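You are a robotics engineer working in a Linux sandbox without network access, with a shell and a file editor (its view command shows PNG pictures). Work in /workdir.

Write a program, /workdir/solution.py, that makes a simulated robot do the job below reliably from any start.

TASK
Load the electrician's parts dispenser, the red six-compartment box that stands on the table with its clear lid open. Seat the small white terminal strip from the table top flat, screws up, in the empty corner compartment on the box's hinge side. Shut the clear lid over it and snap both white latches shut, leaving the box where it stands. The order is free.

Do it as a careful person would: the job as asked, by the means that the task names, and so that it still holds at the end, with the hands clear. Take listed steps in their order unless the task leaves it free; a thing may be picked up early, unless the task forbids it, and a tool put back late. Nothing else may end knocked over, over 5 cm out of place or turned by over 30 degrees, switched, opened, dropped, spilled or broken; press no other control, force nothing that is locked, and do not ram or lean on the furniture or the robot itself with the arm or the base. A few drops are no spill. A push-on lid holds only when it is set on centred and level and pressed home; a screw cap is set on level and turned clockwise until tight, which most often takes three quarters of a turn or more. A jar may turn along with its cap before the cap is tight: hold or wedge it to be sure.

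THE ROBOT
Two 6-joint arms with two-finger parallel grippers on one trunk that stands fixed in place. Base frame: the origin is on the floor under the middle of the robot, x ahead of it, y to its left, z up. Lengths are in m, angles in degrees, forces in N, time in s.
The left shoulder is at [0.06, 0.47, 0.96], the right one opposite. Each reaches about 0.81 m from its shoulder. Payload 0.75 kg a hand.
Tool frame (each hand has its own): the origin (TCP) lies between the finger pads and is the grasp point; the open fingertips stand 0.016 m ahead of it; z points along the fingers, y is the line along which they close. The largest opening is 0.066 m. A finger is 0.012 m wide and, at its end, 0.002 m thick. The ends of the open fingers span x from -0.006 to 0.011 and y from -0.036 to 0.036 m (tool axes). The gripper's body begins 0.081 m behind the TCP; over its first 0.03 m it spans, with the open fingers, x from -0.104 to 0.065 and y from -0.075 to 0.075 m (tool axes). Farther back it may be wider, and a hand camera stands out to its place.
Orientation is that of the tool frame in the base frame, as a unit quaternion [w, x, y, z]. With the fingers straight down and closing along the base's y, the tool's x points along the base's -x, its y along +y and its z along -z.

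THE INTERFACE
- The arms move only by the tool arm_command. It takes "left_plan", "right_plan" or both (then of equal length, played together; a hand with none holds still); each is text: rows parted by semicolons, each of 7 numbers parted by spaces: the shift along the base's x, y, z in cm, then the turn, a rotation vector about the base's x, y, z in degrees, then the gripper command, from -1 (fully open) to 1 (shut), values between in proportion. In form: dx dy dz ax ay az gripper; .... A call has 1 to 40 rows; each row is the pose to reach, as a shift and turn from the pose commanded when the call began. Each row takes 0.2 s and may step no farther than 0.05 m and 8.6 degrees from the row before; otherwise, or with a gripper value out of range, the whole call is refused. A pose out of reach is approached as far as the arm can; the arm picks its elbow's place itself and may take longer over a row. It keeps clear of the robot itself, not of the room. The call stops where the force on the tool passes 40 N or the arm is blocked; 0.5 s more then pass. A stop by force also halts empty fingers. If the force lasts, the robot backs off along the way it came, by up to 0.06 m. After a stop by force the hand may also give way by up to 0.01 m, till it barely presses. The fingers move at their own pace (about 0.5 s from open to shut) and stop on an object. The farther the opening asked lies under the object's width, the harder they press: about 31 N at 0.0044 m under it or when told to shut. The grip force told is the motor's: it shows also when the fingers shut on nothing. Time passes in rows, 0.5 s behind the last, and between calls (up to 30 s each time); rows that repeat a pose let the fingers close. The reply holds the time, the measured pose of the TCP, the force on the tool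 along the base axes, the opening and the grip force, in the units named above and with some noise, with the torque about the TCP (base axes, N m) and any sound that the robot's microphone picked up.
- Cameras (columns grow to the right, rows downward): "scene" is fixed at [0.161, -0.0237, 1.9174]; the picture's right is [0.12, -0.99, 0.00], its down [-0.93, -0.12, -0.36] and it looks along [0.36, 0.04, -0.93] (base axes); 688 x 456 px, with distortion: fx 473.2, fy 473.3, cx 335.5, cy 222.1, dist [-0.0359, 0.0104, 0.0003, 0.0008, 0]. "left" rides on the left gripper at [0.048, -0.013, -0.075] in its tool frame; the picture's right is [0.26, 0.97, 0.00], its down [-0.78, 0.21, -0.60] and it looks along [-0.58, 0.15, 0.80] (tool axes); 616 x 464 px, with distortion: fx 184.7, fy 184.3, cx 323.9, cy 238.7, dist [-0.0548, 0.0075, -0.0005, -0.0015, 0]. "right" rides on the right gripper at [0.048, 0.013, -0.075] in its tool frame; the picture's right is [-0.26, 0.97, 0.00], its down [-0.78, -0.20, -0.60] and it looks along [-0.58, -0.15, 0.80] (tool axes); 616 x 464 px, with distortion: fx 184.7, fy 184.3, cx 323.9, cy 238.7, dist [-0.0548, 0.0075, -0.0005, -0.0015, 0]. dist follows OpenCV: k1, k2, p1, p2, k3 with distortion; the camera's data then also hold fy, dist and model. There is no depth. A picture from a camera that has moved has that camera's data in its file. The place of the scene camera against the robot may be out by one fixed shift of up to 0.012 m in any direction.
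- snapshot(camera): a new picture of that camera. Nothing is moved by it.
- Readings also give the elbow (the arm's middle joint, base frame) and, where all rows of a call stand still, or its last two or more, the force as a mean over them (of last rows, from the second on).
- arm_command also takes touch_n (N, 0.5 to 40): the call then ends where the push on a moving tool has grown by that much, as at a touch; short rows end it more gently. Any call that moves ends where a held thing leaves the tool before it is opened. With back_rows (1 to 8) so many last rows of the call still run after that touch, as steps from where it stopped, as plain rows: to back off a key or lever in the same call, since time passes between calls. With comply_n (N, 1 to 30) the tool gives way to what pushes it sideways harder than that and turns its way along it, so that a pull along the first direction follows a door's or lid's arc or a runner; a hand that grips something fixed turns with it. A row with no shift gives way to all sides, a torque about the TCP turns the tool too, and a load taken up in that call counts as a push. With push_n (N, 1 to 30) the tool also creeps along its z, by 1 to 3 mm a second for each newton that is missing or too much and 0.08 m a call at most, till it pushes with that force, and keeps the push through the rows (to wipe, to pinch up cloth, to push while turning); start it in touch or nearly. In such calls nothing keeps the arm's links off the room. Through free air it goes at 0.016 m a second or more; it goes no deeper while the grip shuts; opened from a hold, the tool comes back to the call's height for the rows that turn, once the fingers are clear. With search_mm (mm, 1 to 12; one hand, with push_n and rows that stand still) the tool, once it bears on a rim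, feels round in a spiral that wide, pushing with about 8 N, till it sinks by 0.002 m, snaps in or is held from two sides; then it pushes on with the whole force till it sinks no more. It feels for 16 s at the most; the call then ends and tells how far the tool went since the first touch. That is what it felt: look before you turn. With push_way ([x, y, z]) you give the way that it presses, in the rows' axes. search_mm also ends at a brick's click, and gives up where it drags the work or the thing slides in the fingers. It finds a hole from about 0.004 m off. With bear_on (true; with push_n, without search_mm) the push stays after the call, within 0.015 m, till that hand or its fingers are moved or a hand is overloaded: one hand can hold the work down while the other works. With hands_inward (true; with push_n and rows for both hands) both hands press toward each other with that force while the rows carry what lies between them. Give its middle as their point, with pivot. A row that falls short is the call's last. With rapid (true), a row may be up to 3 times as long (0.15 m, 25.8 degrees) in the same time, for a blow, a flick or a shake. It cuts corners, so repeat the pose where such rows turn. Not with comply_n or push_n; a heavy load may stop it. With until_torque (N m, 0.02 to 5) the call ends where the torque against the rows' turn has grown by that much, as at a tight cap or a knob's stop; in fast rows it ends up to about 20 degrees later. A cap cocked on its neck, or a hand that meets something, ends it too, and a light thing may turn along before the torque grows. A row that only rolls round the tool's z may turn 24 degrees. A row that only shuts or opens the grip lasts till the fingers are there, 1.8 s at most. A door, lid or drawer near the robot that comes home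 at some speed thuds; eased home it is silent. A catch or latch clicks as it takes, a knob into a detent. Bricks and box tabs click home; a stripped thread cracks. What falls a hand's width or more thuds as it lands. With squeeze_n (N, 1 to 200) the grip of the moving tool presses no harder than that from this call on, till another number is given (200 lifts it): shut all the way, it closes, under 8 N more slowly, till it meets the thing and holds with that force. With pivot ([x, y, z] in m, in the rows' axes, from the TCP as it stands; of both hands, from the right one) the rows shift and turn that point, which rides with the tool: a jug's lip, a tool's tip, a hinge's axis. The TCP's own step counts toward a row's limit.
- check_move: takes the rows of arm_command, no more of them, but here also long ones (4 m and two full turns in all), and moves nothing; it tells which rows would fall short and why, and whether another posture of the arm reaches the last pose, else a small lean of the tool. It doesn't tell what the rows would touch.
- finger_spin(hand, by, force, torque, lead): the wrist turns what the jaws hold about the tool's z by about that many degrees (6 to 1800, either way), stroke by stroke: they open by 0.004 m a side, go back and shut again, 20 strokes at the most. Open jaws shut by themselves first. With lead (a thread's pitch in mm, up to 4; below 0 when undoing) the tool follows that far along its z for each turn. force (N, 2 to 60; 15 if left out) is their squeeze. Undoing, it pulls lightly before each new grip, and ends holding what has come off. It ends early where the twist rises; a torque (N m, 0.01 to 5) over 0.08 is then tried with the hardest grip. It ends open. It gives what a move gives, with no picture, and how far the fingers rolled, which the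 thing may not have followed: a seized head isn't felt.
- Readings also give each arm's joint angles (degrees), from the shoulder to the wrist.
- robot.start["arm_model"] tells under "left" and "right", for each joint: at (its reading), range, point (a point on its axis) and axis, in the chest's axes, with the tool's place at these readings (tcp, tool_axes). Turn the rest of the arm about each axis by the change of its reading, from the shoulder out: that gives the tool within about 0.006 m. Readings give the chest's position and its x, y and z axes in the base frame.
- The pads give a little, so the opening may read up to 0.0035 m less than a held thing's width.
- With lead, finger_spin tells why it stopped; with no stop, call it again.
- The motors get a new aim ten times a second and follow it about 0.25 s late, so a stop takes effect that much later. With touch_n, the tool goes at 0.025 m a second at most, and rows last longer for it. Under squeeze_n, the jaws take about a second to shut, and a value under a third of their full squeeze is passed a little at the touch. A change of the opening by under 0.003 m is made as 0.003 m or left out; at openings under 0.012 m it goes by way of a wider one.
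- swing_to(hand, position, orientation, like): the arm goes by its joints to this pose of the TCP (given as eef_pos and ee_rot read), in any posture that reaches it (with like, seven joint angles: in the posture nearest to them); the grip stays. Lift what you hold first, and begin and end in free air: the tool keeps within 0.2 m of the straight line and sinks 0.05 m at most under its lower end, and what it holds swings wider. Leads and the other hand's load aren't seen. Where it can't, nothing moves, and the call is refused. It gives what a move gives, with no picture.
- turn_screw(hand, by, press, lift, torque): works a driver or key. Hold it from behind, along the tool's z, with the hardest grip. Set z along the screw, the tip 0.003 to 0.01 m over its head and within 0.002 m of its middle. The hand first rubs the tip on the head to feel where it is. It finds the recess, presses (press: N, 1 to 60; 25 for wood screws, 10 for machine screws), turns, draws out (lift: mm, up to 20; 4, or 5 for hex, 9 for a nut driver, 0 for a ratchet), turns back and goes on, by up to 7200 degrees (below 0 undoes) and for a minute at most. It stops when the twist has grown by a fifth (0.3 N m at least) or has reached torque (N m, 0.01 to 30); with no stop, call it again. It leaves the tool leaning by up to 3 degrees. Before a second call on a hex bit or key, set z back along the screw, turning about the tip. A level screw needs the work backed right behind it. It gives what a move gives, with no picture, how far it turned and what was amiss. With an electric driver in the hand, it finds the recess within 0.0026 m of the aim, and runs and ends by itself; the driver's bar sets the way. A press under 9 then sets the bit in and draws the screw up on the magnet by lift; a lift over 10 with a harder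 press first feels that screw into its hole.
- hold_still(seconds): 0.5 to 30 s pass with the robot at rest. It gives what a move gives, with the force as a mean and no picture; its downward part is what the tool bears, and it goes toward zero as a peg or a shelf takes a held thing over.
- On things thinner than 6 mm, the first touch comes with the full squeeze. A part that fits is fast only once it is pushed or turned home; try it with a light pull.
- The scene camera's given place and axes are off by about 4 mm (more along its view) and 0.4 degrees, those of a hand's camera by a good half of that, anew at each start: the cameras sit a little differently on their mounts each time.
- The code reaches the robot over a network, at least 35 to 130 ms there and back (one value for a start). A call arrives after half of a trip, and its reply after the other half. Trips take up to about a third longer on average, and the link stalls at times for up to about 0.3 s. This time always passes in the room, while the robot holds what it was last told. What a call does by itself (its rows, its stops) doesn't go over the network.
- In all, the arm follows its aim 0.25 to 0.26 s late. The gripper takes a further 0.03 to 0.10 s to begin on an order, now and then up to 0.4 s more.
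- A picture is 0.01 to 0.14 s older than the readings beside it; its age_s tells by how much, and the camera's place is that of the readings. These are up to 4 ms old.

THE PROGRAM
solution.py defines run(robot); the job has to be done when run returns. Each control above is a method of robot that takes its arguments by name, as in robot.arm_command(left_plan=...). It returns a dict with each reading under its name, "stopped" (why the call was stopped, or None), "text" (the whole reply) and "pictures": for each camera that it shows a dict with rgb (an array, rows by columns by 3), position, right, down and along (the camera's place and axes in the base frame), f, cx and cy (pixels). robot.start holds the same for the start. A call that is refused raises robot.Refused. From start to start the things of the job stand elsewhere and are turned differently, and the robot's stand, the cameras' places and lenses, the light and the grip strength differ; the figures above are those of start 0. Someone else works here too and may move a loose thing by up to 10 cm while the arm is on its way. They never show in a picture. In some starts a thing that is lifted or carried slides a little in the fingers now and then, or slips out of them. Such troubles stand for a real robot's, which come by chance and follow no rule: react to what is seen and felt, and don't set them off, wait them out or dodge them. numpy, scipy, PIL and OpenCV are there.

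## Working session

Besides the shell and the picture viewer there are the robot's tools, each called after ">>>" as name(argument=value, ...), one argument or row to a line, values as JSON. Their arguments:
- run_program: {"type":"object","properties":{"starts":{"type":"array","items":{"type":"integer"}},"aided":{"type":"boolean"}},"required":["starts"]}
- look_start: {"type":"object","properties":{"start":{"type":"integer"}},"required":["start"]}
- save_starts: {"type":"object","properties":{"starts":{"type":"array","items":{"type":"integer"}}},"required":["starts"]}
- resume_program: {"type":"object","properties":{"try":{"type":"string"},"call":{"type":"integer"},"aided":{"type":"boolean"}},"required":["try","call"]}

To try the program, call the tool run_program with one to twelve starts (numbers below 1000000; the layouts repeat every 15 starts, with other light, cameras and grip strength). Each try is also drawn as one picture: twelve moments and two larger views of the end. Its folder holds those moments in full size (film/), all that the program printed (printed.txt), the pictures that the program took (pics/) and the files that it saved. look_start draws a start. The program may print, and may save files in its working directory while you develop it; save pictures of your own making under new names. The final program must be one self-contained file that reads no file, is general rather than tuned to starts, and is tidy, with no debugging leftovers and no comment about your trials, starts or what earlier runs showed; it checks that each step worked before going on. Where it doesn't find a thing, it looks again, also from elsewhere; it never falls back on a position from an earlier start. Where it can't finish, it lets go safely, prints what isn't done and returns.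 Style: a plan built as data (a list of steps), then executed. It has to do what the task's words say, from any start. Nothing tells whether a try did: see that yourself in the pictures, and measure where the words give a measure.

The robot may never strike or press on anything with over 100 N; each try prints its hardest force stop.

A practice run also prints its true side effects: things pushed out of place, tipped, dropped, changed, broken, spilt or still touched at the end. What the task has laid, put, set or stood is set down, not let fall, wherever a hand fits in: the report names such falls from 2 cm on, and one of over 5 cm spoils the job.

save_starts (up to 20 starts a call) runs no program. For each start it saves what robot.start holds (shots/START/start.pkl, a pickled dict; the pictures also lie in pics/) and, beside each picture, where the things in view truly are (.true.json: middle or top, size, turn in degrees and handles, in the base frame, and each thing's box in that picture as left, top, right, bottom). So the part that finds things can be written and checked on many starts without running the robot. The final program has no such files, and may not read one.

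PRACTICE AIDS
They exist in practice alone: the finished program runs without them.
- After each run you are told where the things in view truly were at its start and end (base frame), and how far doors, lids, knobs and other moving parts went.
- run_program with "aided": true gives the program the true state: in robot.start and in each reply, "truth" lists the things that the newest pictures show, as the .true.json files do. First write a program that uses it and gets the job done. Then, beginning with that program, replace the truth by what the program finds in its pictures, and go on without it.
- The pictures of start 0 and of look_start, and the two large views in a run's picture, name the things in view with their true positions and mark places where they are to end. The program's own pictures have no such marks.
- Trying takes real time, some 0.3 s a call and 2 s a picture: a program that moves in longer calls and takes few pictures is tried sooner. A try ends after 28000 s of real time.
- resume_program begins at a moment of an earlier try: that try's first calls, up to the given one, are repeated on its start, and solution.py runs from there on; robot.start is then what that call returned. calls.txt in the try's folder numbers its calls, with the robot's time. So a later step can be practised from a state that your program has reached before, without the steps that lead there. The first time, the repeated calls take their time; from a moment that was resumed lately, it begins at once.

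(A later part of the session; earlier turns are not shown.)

View /tmp/m0.png

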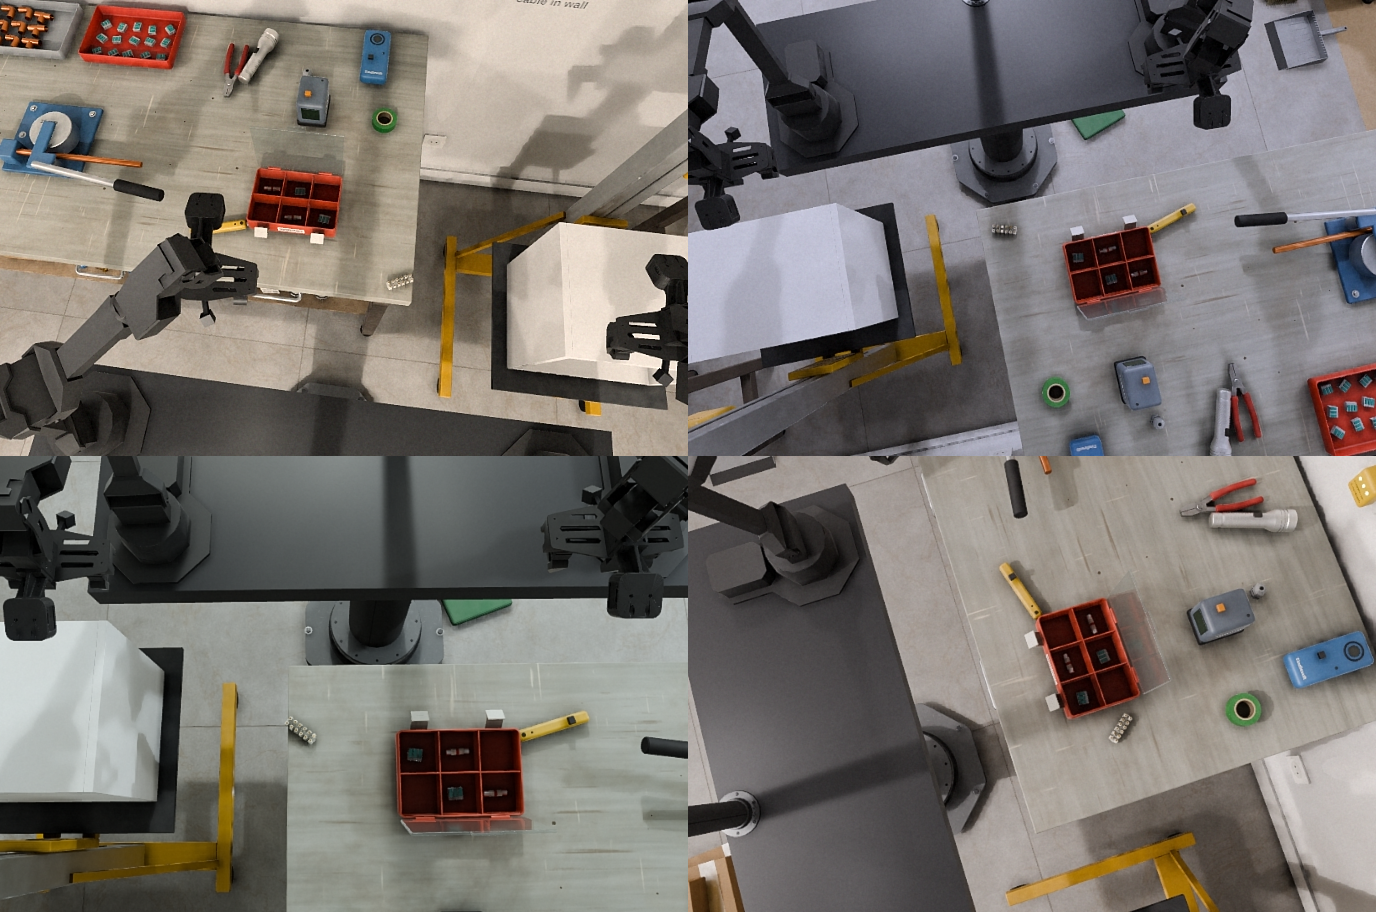

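View /tmp/m4.png

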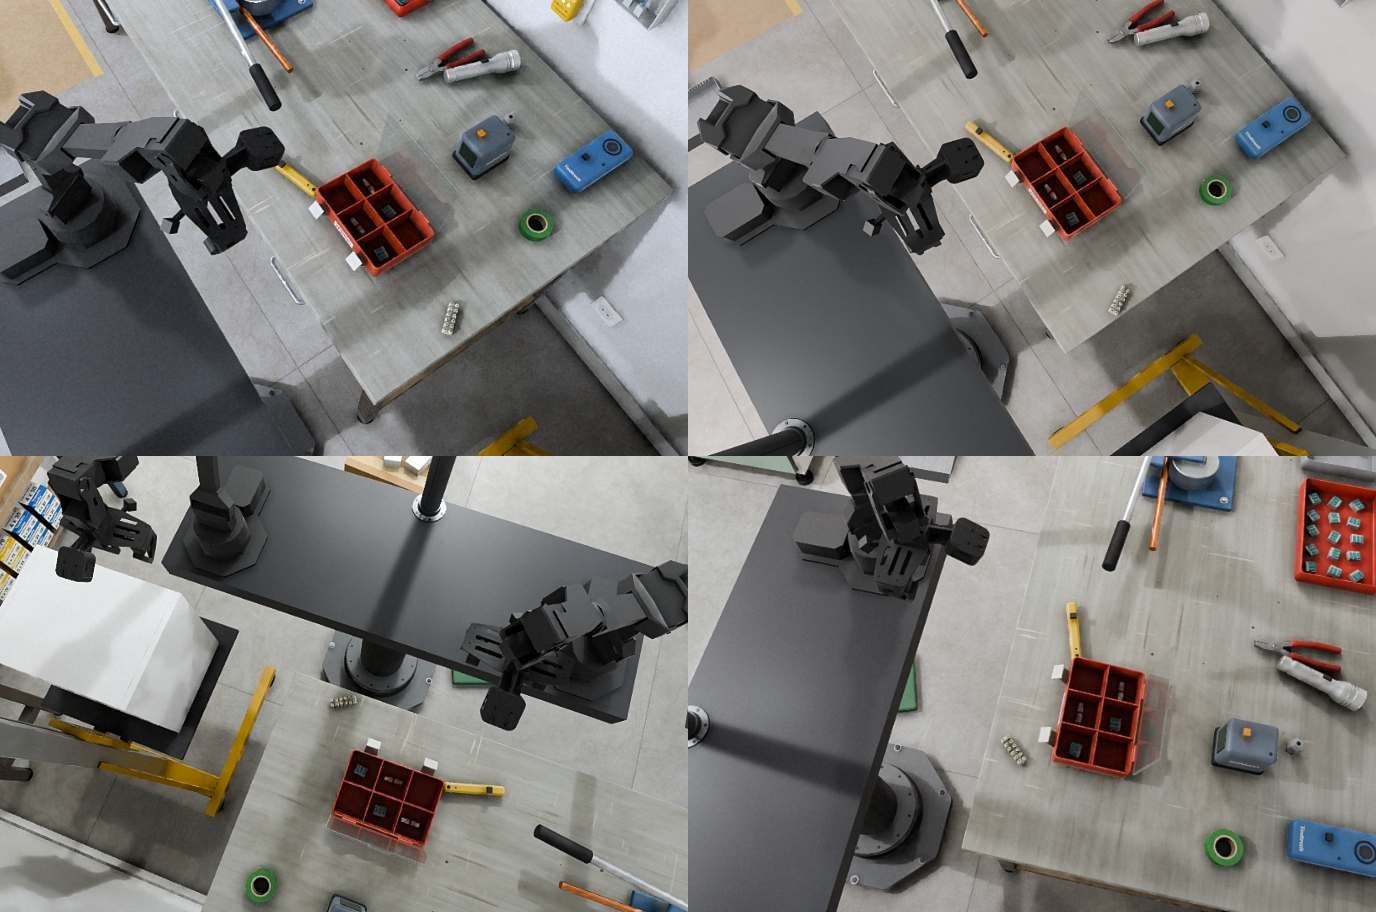

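View /tmp/m8.png

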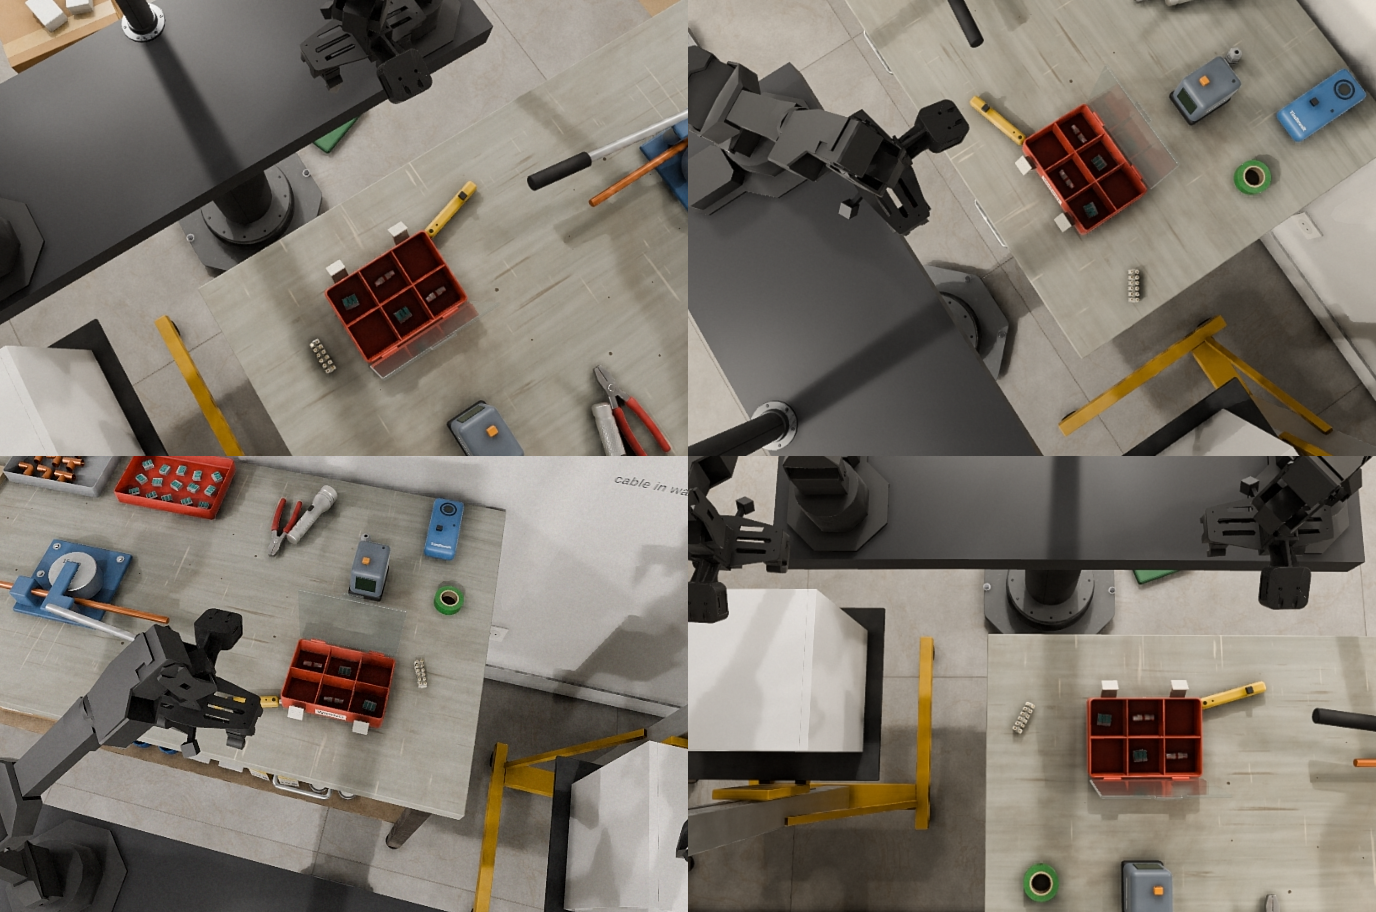

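View /tmp/m12.png

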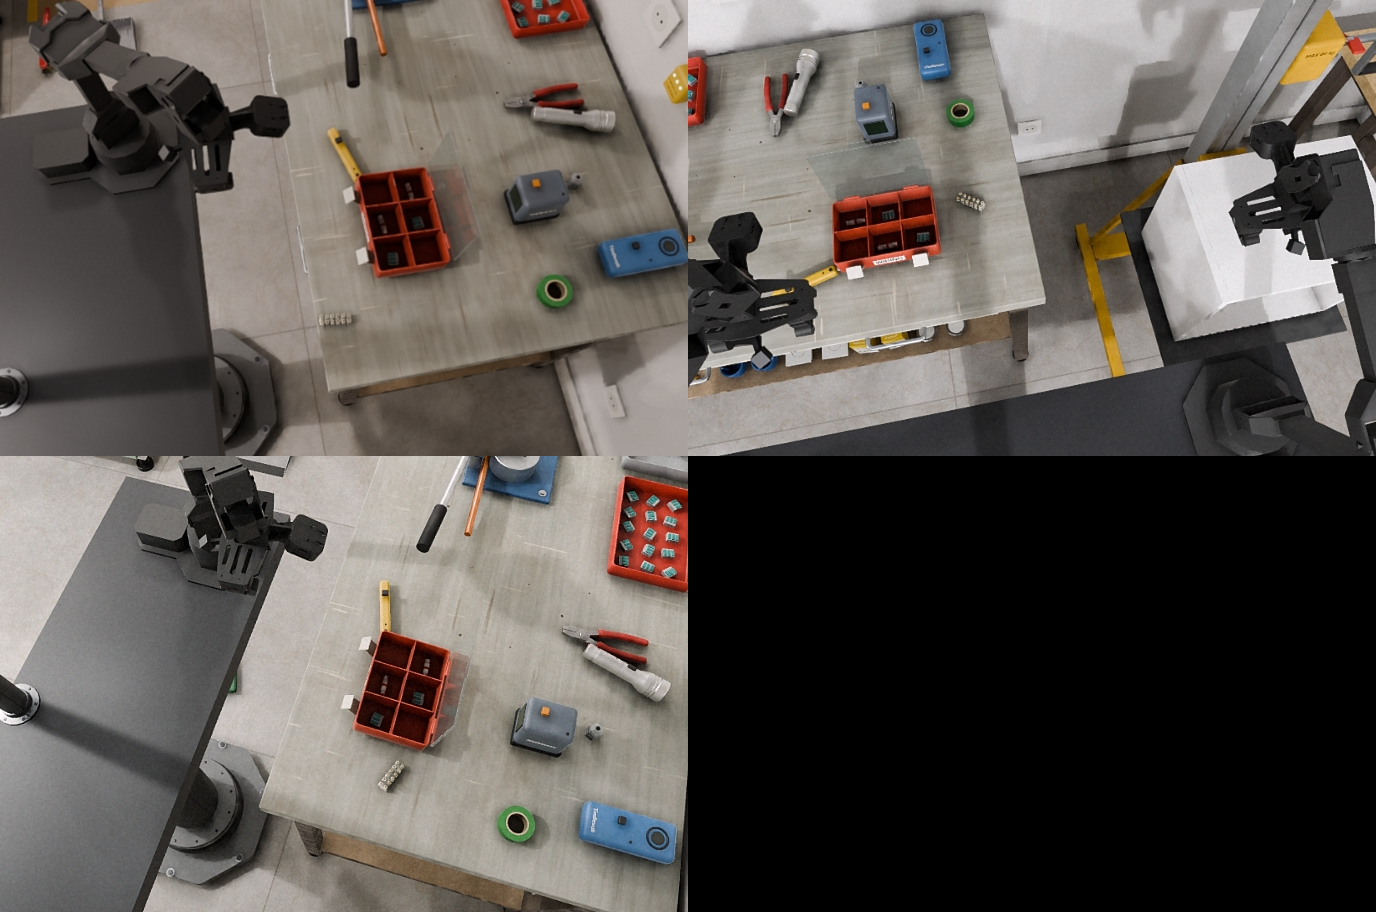

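```bash
cd /workdir; cat > crop.py <<'E'
import sys
from PIL import Image
def crop(p,box,s):
    im=Image.open(p).crop(box); return im.resize((im.width*s,im.height*s),Image.BICUBIC)
if __name__=='__main__':
    p=sys.argv[1]; b=tuple(map(int,sys.argv[2:6])); s=int(sys.argv[6]); crop(p,b,s).save(sys.argv[7] if len(sys.argv)>7 else '/tmp/c.png')
E
python3 -c "
from crop import *
W=Image.new('RGB',(1500,1000))
W.paste(crop('shots/2/pics/000_scene.png',(380,230,560,390),4),(0,0))
W.paste(crop('shots/13/pics/000_scene.png',(110,130,300,290),4),(730,0))
W.paste(crop('shots/9/pics/000_left.png',(200,170,380,260),4),(0,640))
W.paste(crop('shots/1/pics/000_left.png',(180,170,360,260),4),(730,640))
W.save('/tmp/c.png')"
```

```text
(no output)
```

View /tmp/c.png

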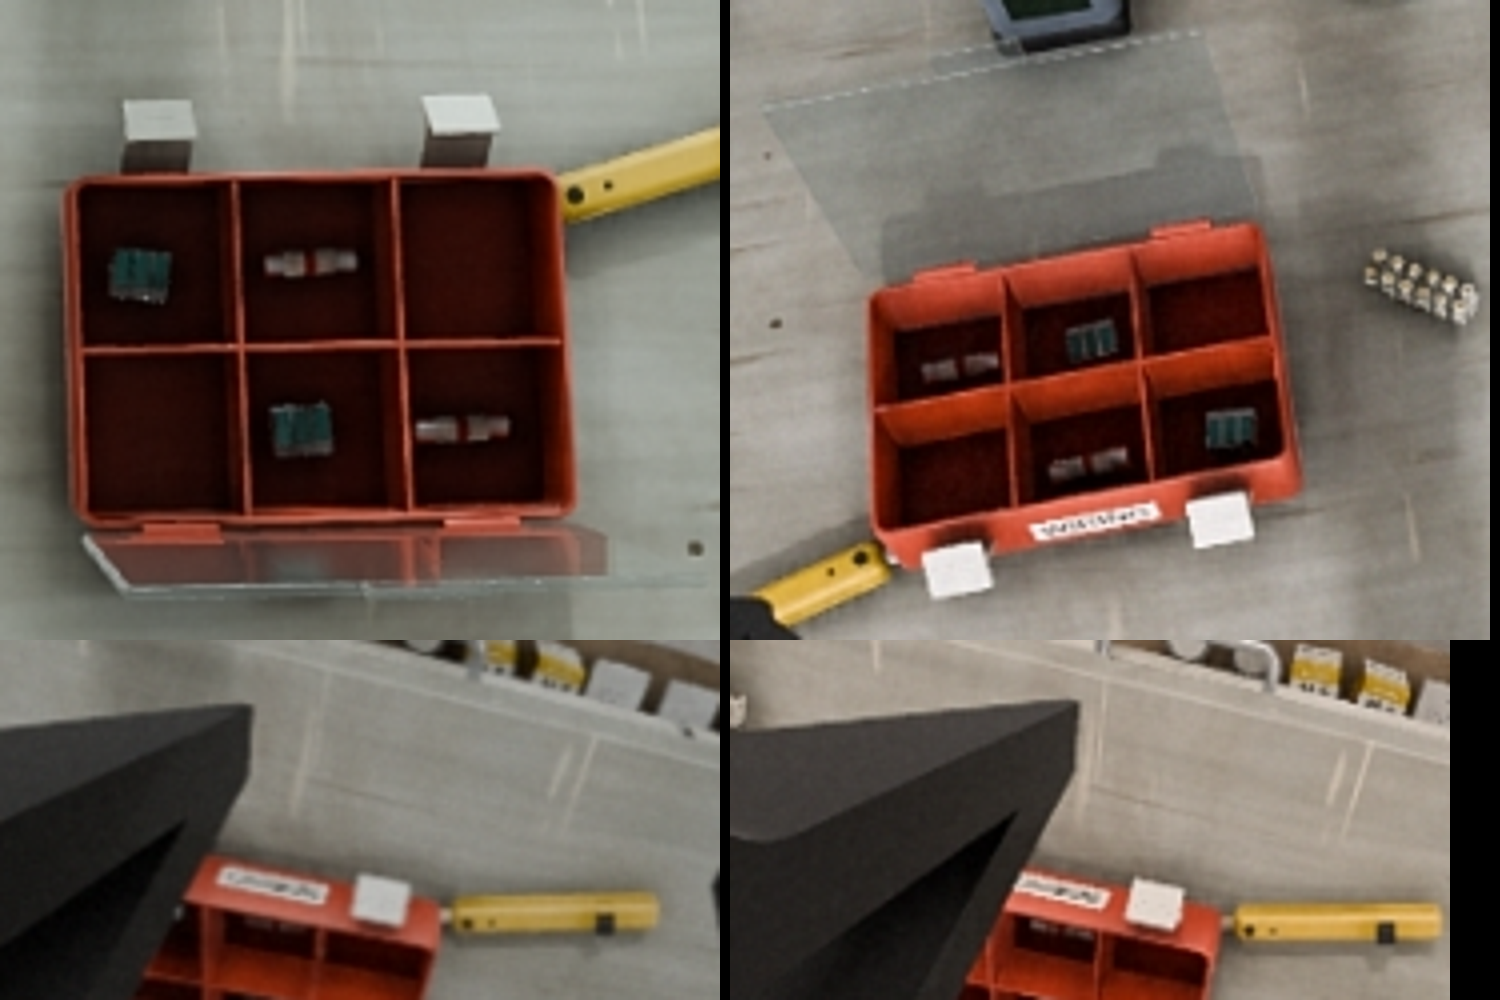

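```bash
mkdir -p /workdir/dev && cd /workdir/dev && cat > base.py <<'E'
import numpy as np, pickle, time
import cv2
from scipy.spatial.transform import Rotation as Rot
np.set_printoptions(precision=4,suppress=True,linewidth=160)
def unit(v):
    v=np.asarray(v,float); return v/np.linalg.norm(v)
def rv(v): return Rot.from_rotvec(np.radians(v)).as_matrix()
def torv(R): return np.degrees(Rot.from_matrix(R).as_rotvec())
def q2R(q): return Rot.from_quat([q[1],q[2],q[3],q[0]]).as_matrix()
DOWN=np.diag([-1.,1.,-1.])
def ori(az,tilt,roll=0):
    "fingers lean by tilt toward azimuth az"
    return rv([0,0,az])@rv([0,-tilt,0])@DOWN@rv([0,0,roll])
class Bot:
    def __init__(s,robot):
        s.r=robot; s.last=robot.start; s.grip={'left':-1,'right':-1}; s.log=[]; s.n=0
        s.keep('start',robot.start)
    def keep(s,tag,rep):
        s.last=rep
        d={k:v for k,v in rep.items()}
        s.log.append((tag,d))
    def save(s):
        pickle.dump(s.log,open('log.pkl','wb'))
    def pose(s,h): return np.array(s.last[h+'_eef_pos']),q2R(s.last[h+'_ee_rot'])
    def rows(s,dp,dr,g,step=0.03,astep=7,hold=0):
        n=max(1,int(np.ceil(max(np.linalg.norm(dp)/step,np.linalg.norm(dr)/astep))))
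        f=[(i+1)/n for i in range(n)]+[1]*hold
        return ';'.join(' '.join('%.3f'%x for x in [*(dp*100*t),*(dr*t),g]) for t in f)
    def shift(s,h,dp,dr=(0,0,0),g=None,step=0.03,hold=0,tag='',**kw):
        if g is not None: s.grip[h]=g
        rep=s.r.arm_command(**{h+'_plan':s.rows(np.array(dp,float),np.array(dr,float),s.grip[h],step,hold=hold)},**kw)
        s.keep(tag,rep); s.show(h,tag); return rep
    def go(s,h,p,R=None,**kw):
        p0,R0=s.pose(h)
        if R is None: R=R0
        rep=s.shift(h,np.array(p)-p0,torv(R@R0.T),**kw)
        p1,R1=s.pose(h); print('     err mm',(p1-p)*1000,'deg',torv(R1@R.T))
        return rep
    def show(s,h,tag=''):
        r=s.last
        print(len(s.log)-1,tag,h,'t',r['time_s'],'p',r[h+'_eef_pos'],'F',r[h+'_contact_force'],'w',r[h+'_gripper_width'],r[h+'_gripper_force'],'q',r[h+'_joint angles'],'stop',r['stopped'],'pics',list(r.get('pictures',{})), [l for l in r['text'].split('\n') if 'sound' in l.lower() or 'heard' in l.lower()])
    def snap(s,c,tag=''):
        rep=s.r.snapshot(camera=c); 
        last=s.last; s.keep('snap '+c+' '+tag,rep)
        if 'left_eef_pos' not in rep: s.last=last
        return rep['pictures'][c]
    def truth(s,name):
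        for tag,d in s.log[::-1]:
            t=d.get('truth')
            if not t: continue
            if isinstance(t,dict): t=t.get('things',t)
            for x in t:
                if x['name']==name: return x
E
cat > e1.py <<'E'
def run(robot):
    b=Bot(robot)
    print(type(robot.start['truth']), str(robot.start['truth'])[:300])
    try:
        g=np.array(b.truth('empty corner of the wiring compartment box')['top']); st=np.array(b.truth('terminal strip')['centre'])
        c=g+[-0.033,0.065,0.02]
        rep=b.go('left',c+[-0.12,0.05,0.16],ori(-36,30),tag='a'); print(rep['text']); print(rep.keys())
        rep=robot.snapshot(camera='left'); print(rep['text']); print(rep.keys()); b.keep('s',rep)
        b.go('left',c+[-0.05,0.0,0.10],ori(-36,35),tag='b'); b.snap('left')
        b.go('left',c+[-0.02,-0.02,0.07],ori(-36,38),tag='c'); b.snap('left'); b.snap('scene')
        b.go('left',c+[-0.12,0.1,0.10],ori(-36,38),tag='d')
        b.go('left',c+[-0.09,0.15,0.03],ori(-80,55),tag='e'); b.snap('left')
        b.go('left',c+[-0.14,0.06,0.06],ori(-30,60),tag='f'); b.snap('left')
        b.go('left',c+[-0.2,0.2,0.2],ori(-30,30),tag='g')
        b.go('right',st+[0,0,0.25],ori(26,10),tag='h')
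        b.go('right',st+[0,0,0.08],ori(26,10),tag='i'); b.snap('right')
        b.go('right',st+[0,0,0.04],ori(116,10),tag='j'); b.snap('right')
        b.go('right',st+[0.02,0.08,0.06],ori(70,55),tag='k'); b.snap('right')
        b.shift('right',[0,0,0.03],g=1,tag='l'); b.snap('right')
    finally: b.save()
E
cat base.py e1.py > ../solution.py
```

```text
(no output)
```

>>> run_program(
  starts=[0],
  aided=true,
)

```text
start 0: the program crashed; ended at 2 s after 2 calls; force stops 0; side effects: none; picture: runs/002_start0/film.png
truly, at the start (base frame, m): terminal strip middle [0.432, -0.13, 0.887], turned -64.0 degrees; empty corner of the wiring compartment box top [0.616, 0.059, 0.888], turned -90.0 degrees; wiring compartment box lid middle [0.67, 0.124, 0.995], turned to 91.9 degrees (shut 0.0, open 92.0); wiring compartment box left latch middle [0.498, 0.185, 0.928], turned to 45.5 degrees (shut 0.0, open 80.0); wiring compartment box right latch middle [0.499, 0.061, 0.928], turned to 45.3 degrees (shut 0.0, open 80.0); voltage pen switch middle [0.498, 0.322, 0.903], slid to 0.0 (shut 0.0, open 0.01); voltage pen middle [0.51, 0.281, 0.889], turned -74.0 degrees; cartridge fuse middle [0.548, 0.126, 0.899], turned -87.0 degrees; wire connector middle [0.553, 0.055, 0.9], turned -97.0 degrees; wiring compartment box middle [0.583, 0.124, 0.908], turned -90.0 degrees; cartridge fuse middle [0.617, 0.186, 0.892], turned -88.0 degrees; wire connector middle [0.617, 0.12, 0.893], turned -86.0 degrees
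truly, at the end (base frame, m): terminal strip middle [0.432, -0.13, 0.887], turned -64.0 degrees; empty corner of the wiring compartment box top [0.616, 0.059, 0.888], turned -90.0 degrees; wiring compartment box lid middle [0.67, 0.124, 0.995], turned to 91.9 degrees (shut 0.0, open 92.0); wiring compartment box left latch middle [0.498, 0.185, 0.928], turned to 45.5 degrees (shut 0.0, open 80.0); wiring compartment box right latch middle [0.499, 0.061, 0.928], turned to 45.3 degrees (shut 0.0, open 80.0); cartridge fuse middle [0.548, 0.126, 0.899], turned -87.0 degrees; wiring compartment box middle [0.583, 0.124, 0.908], turned -90.0 degrees; voltage pen middle [0.51, 0.281, 0.889], turned -74.0 degrees; wire connector middle [0.553, 0.055, 0.9], turned -97.0 degrees; voltage pen switch middle [0.498, 0.322, 0.903], slid to 0.0 (shut 0.0, open 0.01); cartridge fuse middle [0.617, 0.186, 0.892], turned -88.0 degrees; wire connector middle [0.617, 0.12, 0.893], turned -86.0 degrees; socket parts drawer middle [0.574, 0.157, 0.749], slid to 0.0 (shut 0.0, open 0.372); cross-line laser switch middle [0.835, 0.128, 0.975], slid to 0.0 (shut 0.0, open 0.024); cross-line laser middle [0.85, 0.12, 0.925], turned -90.0 degrees
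truly, parts that move: wiring compartment box lid turns from 0 (shut) to 92 (open) degrees: 91.9 at the start, 91.9 to 91.9 on the way, 91.9 at the end; wiring compartment box left latch turns from 0 (shut) to 80 (open) degrees: 45.5 at the start, 45.5 to 45.5 on the way, 45.5 at the end; wiring compartment box right latch turns from 0 (shut) to 80 (open) degrees: 45.3 at the start, 45.3 to 45.3 on the way, 45.3 at the end; voltage pen switch slides from 0 (shut) to 10 (open) mm: 0 at the start, 0 to 0 on the way, 0 at the end; socket parts drawer slides from 0 (shut) to 372 (open) mm: 0 at the start, 0 to 0 on the way, 0 at the end; cross-line laser switch slides from 0 (shut) to 24 (open) mm: 0 at the start, 0 to 0 on the way, 0 at the end
'list'> [{'name': 'terminal strip', 'centre': [0.432, -0.13, 0.887], 'size': [0.06, 0.018, 0.015], 'yaw': -64.0, 'tilt': 0, 'foot_top_z': [0.88, 0.895]}, {'name': 'empty corner of the wiring compartment box', 'top': [0.616, 0.059, 0.888], 'size': [0.056, 0.056], 'yaw': -90.0}, {'name': 'wiring compartment b
1 a left t 2.1 p [0.4596, 0.1762, 1.0686] F [2.5, -2.1, 5.8] w 0.066 0.1 q [36.1, 7.4, 0.0, 84.0, 0.6, 59.1, -0.3] stop None pics [] []
     err mm [-3.4  2.2  0.6] deg [-0.0959  0.6418 -0.2797]
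time_s: 2.1
left_eef_pos: [0.4596, 0.1762, 1.0686]
left_ee_rot: [0.241, 0.3, 0.919, -0.083]
left_contact_force: [2.5, -2.1, 5.8]
left_torque: [0.23, 0.17, -0.01]
left_gripper_width: 0.066
left_gripper_force: 0.1
left_joint angles: [36.1, 7.4, 0.0, 84.0, 0.6, 59.1, -0.3]
left_elbow: [0.1389, 0.4119, 1.2498]
right_eef_pos: [0.3005, -0.4698, 1.1588]
right_ee_rot: [-0.003, 0.002, 1.0, 0.001]
right_contact_force: [-0.6, 1.1, -3.2]
right_torque: [-0.05, -0.28, -0.03]
right_gripper_width: 0.066
right_gripper_force: 0.2
right_joint angles: [0.0, -19.3, 0.0, 90.7, 0.1, 109.0, 0.1]
right_elbow: [0.0171, -0.4699, 1.2631]
left joints allow a turn about the tool's z of: [170.0, -170.0]
chest position: [-0.0, -0.0001, 0.9598]
chest axes: [[1.0, 0.0, 0.0], [0.0, 1.0, 0.0], [0.0, 0.0, 1.0]]
dict_keys(['stopped', 'text', 'time_s', 'left_eef_pos', 'left_ee_rot', 'left_contact_force', 'left_torque', 'left_gripper_width', 'left_gripper_force', 'left_joint angles', 'left_elbow', 'right_eef_pos', 'right_ee_rot', 'right_contact_force', 'right_torque', 'right_gripper_width', 'right_gripper_force', 'right_joint angles', 'right_elbow', "left joints allow a turn about the tool's z of", 'chest position', 'chest axes', 'truth', 'pictures'])
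taken
dict_keys(['stopped', 'text', 'taken', 'truth', 'pictures'])
Traceback (most recent call last):
  File "solution.py", line 62, in run
    b.go('left',c+[-0.05,0.0,0.10],ori(-36,35),tag='b'); b.snap('left')
    ~~~~^^^^^^^^^^^^^^^^^^^^^^^^^^^^^^^^^^^^^^^^^^^^^^^
  File "solution.py", line 34, in go
    p0,R0=s.pose(h)
          ~~~~~~^^^
  File "solution.py", line 24, in pose
    def pose(s,h): return np.array(s.last[h+'_eef_pos']),q2R(s.last[h+'_ee_rot'])
                                   ~~~~~~^^^^^^^^^^^^^^
KeyError: 'left_eef_pos'
```

```bash
cd /workdir/dev && sed -i "s/        rep=robot.snapshot(camera='left'); print(rep\['text'\]); print(rep.keys()); b.keep('s',rep)/        b.snap('left')/; s/; print(rep\['text'\]); print(rep.keys())//" e1.py && cat base.py e1.py > ../solution.py; ls ../runs ../runs/*
```

```text
../runs:
002_start0

../runs/002_start0:
calls.txt
film
film.png
log.pkl
pics
printed.txt
solution.py
```

>>> run_program(
  starts=[0],
  aided=true,
)

```text
start 0: the program ran to its end; ended at 24 s after 22 calls; force stops 0; side effects: none; picture: runs/003_start0/film.png
truly, at the start (base frame, m): terminal strip middle [0.432, -0.13, 0.887], turned -64.0 degrees; empty corner of the wiring compartment box top [0.616, 0.059, 0.888], turned -90.0 degrees; wiring compartment box lid middle [0.67, 0.124, 0.995], turned to 91.9 degrees (shut 0.0, open 92.0); wiring compartment box left latch middle [0.498, 0.185, 0.928], turned to 45.5 degrees (shut 0.0, open 80.0); wiring compartment box right latch middle [0.499, 0.061, 0.928], turned to 45.3 degrees (shut 0.0, open 80.0); voltage pen switch middle [0.498, 0.322, 0.903], slid to 0.0 (shut 0.0, open 0.01); voltage pen middle [0.51, 0.281, 0.889], turned -74.0 degrees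; cartridge fuse middle [0.548, 0.126, 0.899], turned -87.0 degrees; wire connector middle [0.553, 0.055, 0.9], turned -97.0 degrees; wiring compartment box middle [0.583, 0.124, 0.908], turned -90.0 degrees; cartridge fuse middle [0.617, 0.186, 0.892], turned -88.0 degrees; wire connector middle [0.617, 0.12, 0.893], turned -86.0 degrees
truly, at the end (base frame, m): terminal strip middle [0.432, -0.13, 0.887], turned -64.0 degrees; empty corner of the wiring compartment box top [0.616, 0.059, 0.888], turned -90.0 degrees; wiring compartment box lid middle [0.67, 0.124, 0.995], turned to 91.9 degrees (shut 0.0, open 92.0); wiring compartment box left latch middle [0.498, 0.185, 0.928], turned to 45.5 degrees (shut 0.0, open 80.0); wiring compartment box right latch middle [0.499, 0.061, 0.928], turned to 45.3 degrees (shut 0.0, open 80.0); voltage pen middle [0.51, 0.281, 0.889], turned -74.0 degrees; cartridge fuse middle [0.548, 0.126, 0.899], turned -87.0 degrees; wire connector middle [0.553, 0.055, 0.9], turned -97.0 degrees; voltage pen switch middle [0.498, 0.322, 0.903], slid to 0.0 (shut 0.0, open 0.01); wiring compartment box middle [0.583, 0.124, 0.908], turned -90.0 degrees; cartridge fuse middle [0.617, 0.186, 0.892], turned -88.0 degrees; wire connector middle [0.617, 0.12, 0.893], turned -86.0 degrees; socket parts drawer middle [0.574, 0.157, 0.749], slid to 0.0 (shut 0.0, open 0.372); insulating tape middle [0.84, -0.06, 0.889], turned -90.0 degrees; cross-line laser switch middle [0.835, 0.128, 0.975], slid to 0.0 (shut 0.0, open 0.024); cross-line laser middle [0.85, 0.12, 0.925], turned -90.0 degrees
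truly, parts that move: wiring compartment box lid turns from 0 (shut) to 92 (open) degrees: 91.9 at the start, 91.9 to 91.9 on the way, 91.9 at the end; wiring compartment box left latch turns from 0 (shut) to 80 (open) degrees: 45.5 at the start, 45.5 to 45.5 on the way, 45.5 at the end; wiring compartment box right latch turns from 0 (shut) to 80 (open) degrees: 45.3 at the start, 45.3 to 45.3 on the way, 45.3 at the end; voltage pen switch slides from 0 (shut) to 10 (open) mm: 0 at the start, 0 to 0 on the way, 0 at the end; socket parts drawer slides from 0 (shut) to 372 (open) mm: 0 at the start, 0 to 0 on the way, 0 at the end; cross-line laser switch slides from 0 (shut) to 24 (open) mm: 0 at the start, 0 to 0 on the way, 0 at the end; pipe bender lever turns from 0 (shut) to 100 (open) degrees: 0 at the start, 0 to 0 on the way, 0 at the end; last length of the pipe in the bender turns from 0 (shut) to 30 (open) degrees: 0 at the start, 0 to 0 on the way, 0 at the end
the wiring compartment box', 'top': [0.616, 0.059, 0.888], 'size': [0.056, 0.056], 'yaw': -90.0}, {'name': 'wiring compartment b
1 a left t 2.1 p [0.4595, 0.1764, 1.0696] F [1.4, -1.4, 5.9] w 0.066 0.1 q [36.0, 7.3, 0.0, 84.0, 0.8, 59.1, -0.5] stop None pics [] []
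     err mm [-3.5  2.4  1.6] deg [-0.3065  0.7101 -0.3361]
3 b left t 3.5 p [0.5318, 0.126, 1.0036] F [-13.2, 10.0, -3.2] w 0.066 0.0 q [36.1, 23.4, 0.0, 74.9, 0.1, 47.3, -0.1] stop None pics [] []
     err mm [-1.2  2.  -4.4] deg [ 0.1801  0.5498 -0.0528]
5 c left t 4.6 p [0.5623, 0.1036, 0.9774] F [-15.6, 11.2, -1.3] w 0.066 0.0 q [36.1, 30.5, 0.0, 69.8, -0.1, 41.8, -0.1] stop None pics [] []
     err mm [-0.7 -0.4 -0.6] deg [ 0.0089 -0.0541 -0.2052]
8 d left t 6.5 p [0.4673, 0.2209, 1.0011] F [12.4, -8.6, 2.5] w 0.066 0.0 q [29.9, 2.6, 0.0, 106.2, 6.5, 34.3, -10.3] stop None pics [] []
     err mm [ 4.3 -3.1 -6.9] deg [ 0.4035  0.5797 -0.0335]
9 e left t 8.5 p [0.488, 0.2758, 0.9486] F [-11.5, 0.4, 1.0] w 0.066 0.1 q [4.3, 18.4, 0.0, 105.5, 67.1, 61.4, -112.8] stop None pics [] []
     err mm [-5.   1.8 10.6] deg [-1.6571  0.3908  0.5156]
11 f left t 10.9 p [0.4543, 0.1967, 0.9566] F [12.3, -5.6, -6.0] w 0.066 0.1 q [34.0, 4.1, 0.0, 126.2, 168.4, 8.8, -170.6] stop None pics [] []
     err mm [ 11.3  12.7 -11.4] deg [ 1.6164  0.8493 -6.654 ]
13 g left t 12.0 p [0.4449, 0.2066, 0.9698] F [7.6, -4.0, -5.0] w 0.066 0.0 q [33.9, 0.0, 0.0, 126.3, 153.7, 2.4, -155.1] stop None pics [] []
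     err mm [  61.9 -117.4 -138.2] deg [-13.5359 -21.9942  -5.5872]
14 h right t 15.3 p [0.4312, -0.1294, 1.1334] F [-17.3, -18.4, -17.0] w 0.066 0.1 q [43.8, 32.0, 0.0, 28.7, -3.3, 109.9, 16.4] stop None pics [] []
     err mm [-0.8  0.6 -3.6] deg [-0.0555 -0.0185 -0.1365]
15 i right t 17.0 p [0.4308, -0.1305, 0.9561] F [14.8, 13.4, 2.9] w 0.066 0.1 q [43.7, 24.8, 0.0, 75.5, -3.4, 71.8, 18.2] stop None pics [] []
     err mm [ -1.2  -0.5 -10.9] deg [-1.2573  0.9931  0.144 ]
17 j right t 20.3 p [0.4301, -0.1315, 0.9379] F [-16.6, -13.1, -3.6] w 0.066 0.1 q [37.9, 30.0, 0.0, 70.8, 11.8, 78.4, -80.0] stop None pics [] []
     err mm [-1.9 -1.5 10.9] deg [ 0.7741  1.9829 -0.3476]
19 k right t 22.7 p [0.4544, -0.05, 0.928] F [14.8, 9.0, -5.0] w 0.066 0.1 q [38.3, 24.9, 0.0, 97.2, 71.1, 26.9, -89.4] stop None pics [] []
     err mm [  2.4   0.  -19. ] deg [-1.5366  0.8523  0.3708]
21 l right t 24.0 p [0.4542, -0.0517, 0.9514] F [1.8, -0.1, -9.3] w 0.0 21.9 q [38.3, 22.4, 0.0, 95.9, 63.1, 28.1, -80.1] stop None pics [] []
```

```bash
cd /workdir/runs/003_start0; ls pics; cat calls.txt; python3 -c "
import pickle
L=pickle.load(open('log.pkl','rb'))
print(L[13][1]['text'])
print(L[2][1]['truth'][:2])
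"; cd /workdir; cat > mont.py <<'E'
import sys
from PIL import Image,ImageDraw
def mont(ps,cols=2,s=1.0,out='/tmp/m.png',box=None):
    ims=[Image.open(p).convert('RGB') for p in ps]
    if box: ims=[i.crop(box) for i in ims]
    ims=[i.resize((int(i.width*s),int(i.height*s)),Image.BICUBIC) for i in ims]
    w=max(i.width for i in ims);h=max(i.height for i in ims)
    W=Image.new('RGB',(w*cols,h*((len(ims)+cols-1)//cols)))
    for k,(i,p) in enumerate(zip(ims,ps)):
        ImageDraw.Draw(i).text((3,3),'/'.join(p.split('/')[-3::2]),fill=(255,255,0)); W.paste(i,((k%cols)*w,(k//cols)*h))
    W.save(out)
if __name__=='__main__':
    mont(sys.argv[3:],int(sys.argv[1]),float(sys.argv[2]))
E
python3 mont.py 2 1.3 $(ls runs/003_start0/pics/*left.png | tail -5 | head -4)
```

```text
000_left.json
000_left.png
000_right.json
000_right.png
000_scene.json
000_scene.png
002_left.json
002_left.png
004_left.json
004_left.png
006_left.json
006_left.png
007_scene.json
007_scene.png
010_left.json
010_left.png
013_left.json
013_left.png
018_right.json
018_right.png
020_right.json
020_right.png
023_right.json
023_right.png
025_right.json
025_right.png
1 2.1 s arm_command
2 2.1 s snapshot
3 3.5 s arm_command
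4 3.6 s snapshot
5 4.6 s arm_command
6 4.7 s snapshot
7 4.8 s snapshot
8 6.5 s arm_command
9 8.5 s arm_command
10 8.6 s snapshot
11 10.9 s arm_command
12 11.1 s snapshot
13 12.0 s arm_command
14 15.3 s arm_command
15 17.0 s arm_command
16 17.1 s snapshot
17 20.3 s arm_command
18 20.3 s snapshot
19 22.7 s arm_command
20 22.8 s snapshot
21 24.0 s arm_command
22 24.1 s snapshot
time_s: 12.0
left_eef_pos: [0.4449, 0.2066, 0.9698]
left_ee_rot: [0.447, 0.272, 0.841, -0.139]
left_contact_force: [7.6, -4.0, -5.0]
left_torque: [-0.25, -0.13, -0.09]
left_gripper_width: 0.066
left_gripper_force: 0.0
left_joint angles: [33.9, 0.0, 0.0, 126.3, 153.7, 2.4, -155.1]
left_elbow: [0.109, 0.4368, 1.2599]
left hand out of reach, approached as far as the arm can: row 1 (row 1: the arm can't take that pose from this posture; short by 0.007 m and 1.0 degrees)
right_eef_pos: [0.3003, -0.4699, 1.1589]
right_ee_rot: [-0.003, 0.002, 1.0, 0.001]
right_contact_force: [-0.4, 0.1, -0.3]
right_torque: [-0.02, -0.17, 0.0]
right_gripper_width: 0.066
right_gripper_force: 0.1
right_joint angles: [-0.1, -19.3, 0.0, 90.7, 0.1, 109.0, 0.1]
right_elbow: [0.0171, -0.4699, 1.2631]
left joints allow a turn about the tool's z of: [50.0, -340.0]
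chest position: [-0.0, -0.0001, 0.9598]
chest axes: [[1.0, 0.0, 0.0], [0.0, 1.0, 0.0], [0.0, 0.0, 1.0]]
[{'name': 'terminal strip', 'centre': [0.432, -0.13, 0.887], 'size': [0.06, 0.018, 0.015], 'yaw': -64.0, 'tilt': 0, 'foot_top_z': [0.88, 0.895]}, {'name': 'empty corner of the wiring compartment box', 'top': [0.616, 0.059, 0.888], 'size': [0.056, 0.056], 'yaw': -90.0}]
```

View /tmp/m.png

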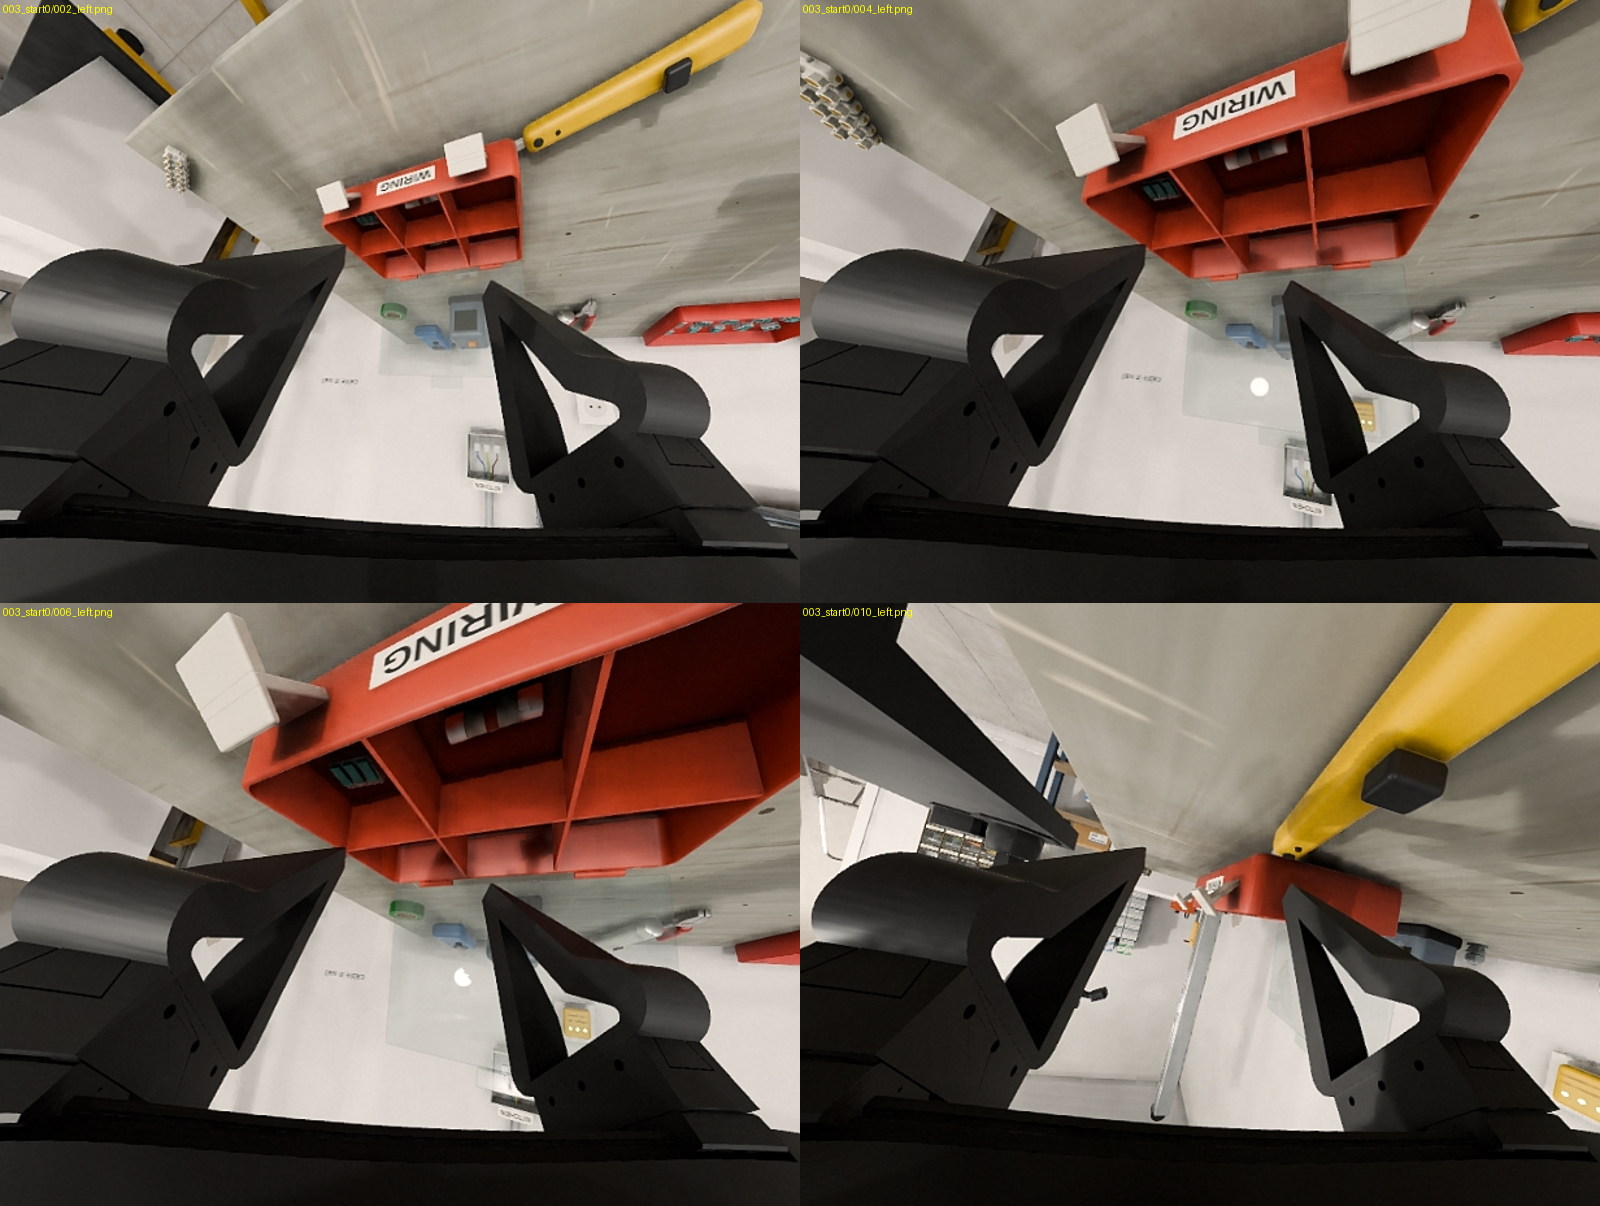

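```bash
cd /workdir; P=runs/003_start0/pics; python3 mont.py 2 1.3 $P/013_left.png $P/018_right.png $P/020_right.png $P/025_right.png; python3 crop.py $P/007_scene.png 150 100 420 300 4 /tmp/c.png
```

```text
(no output)
```

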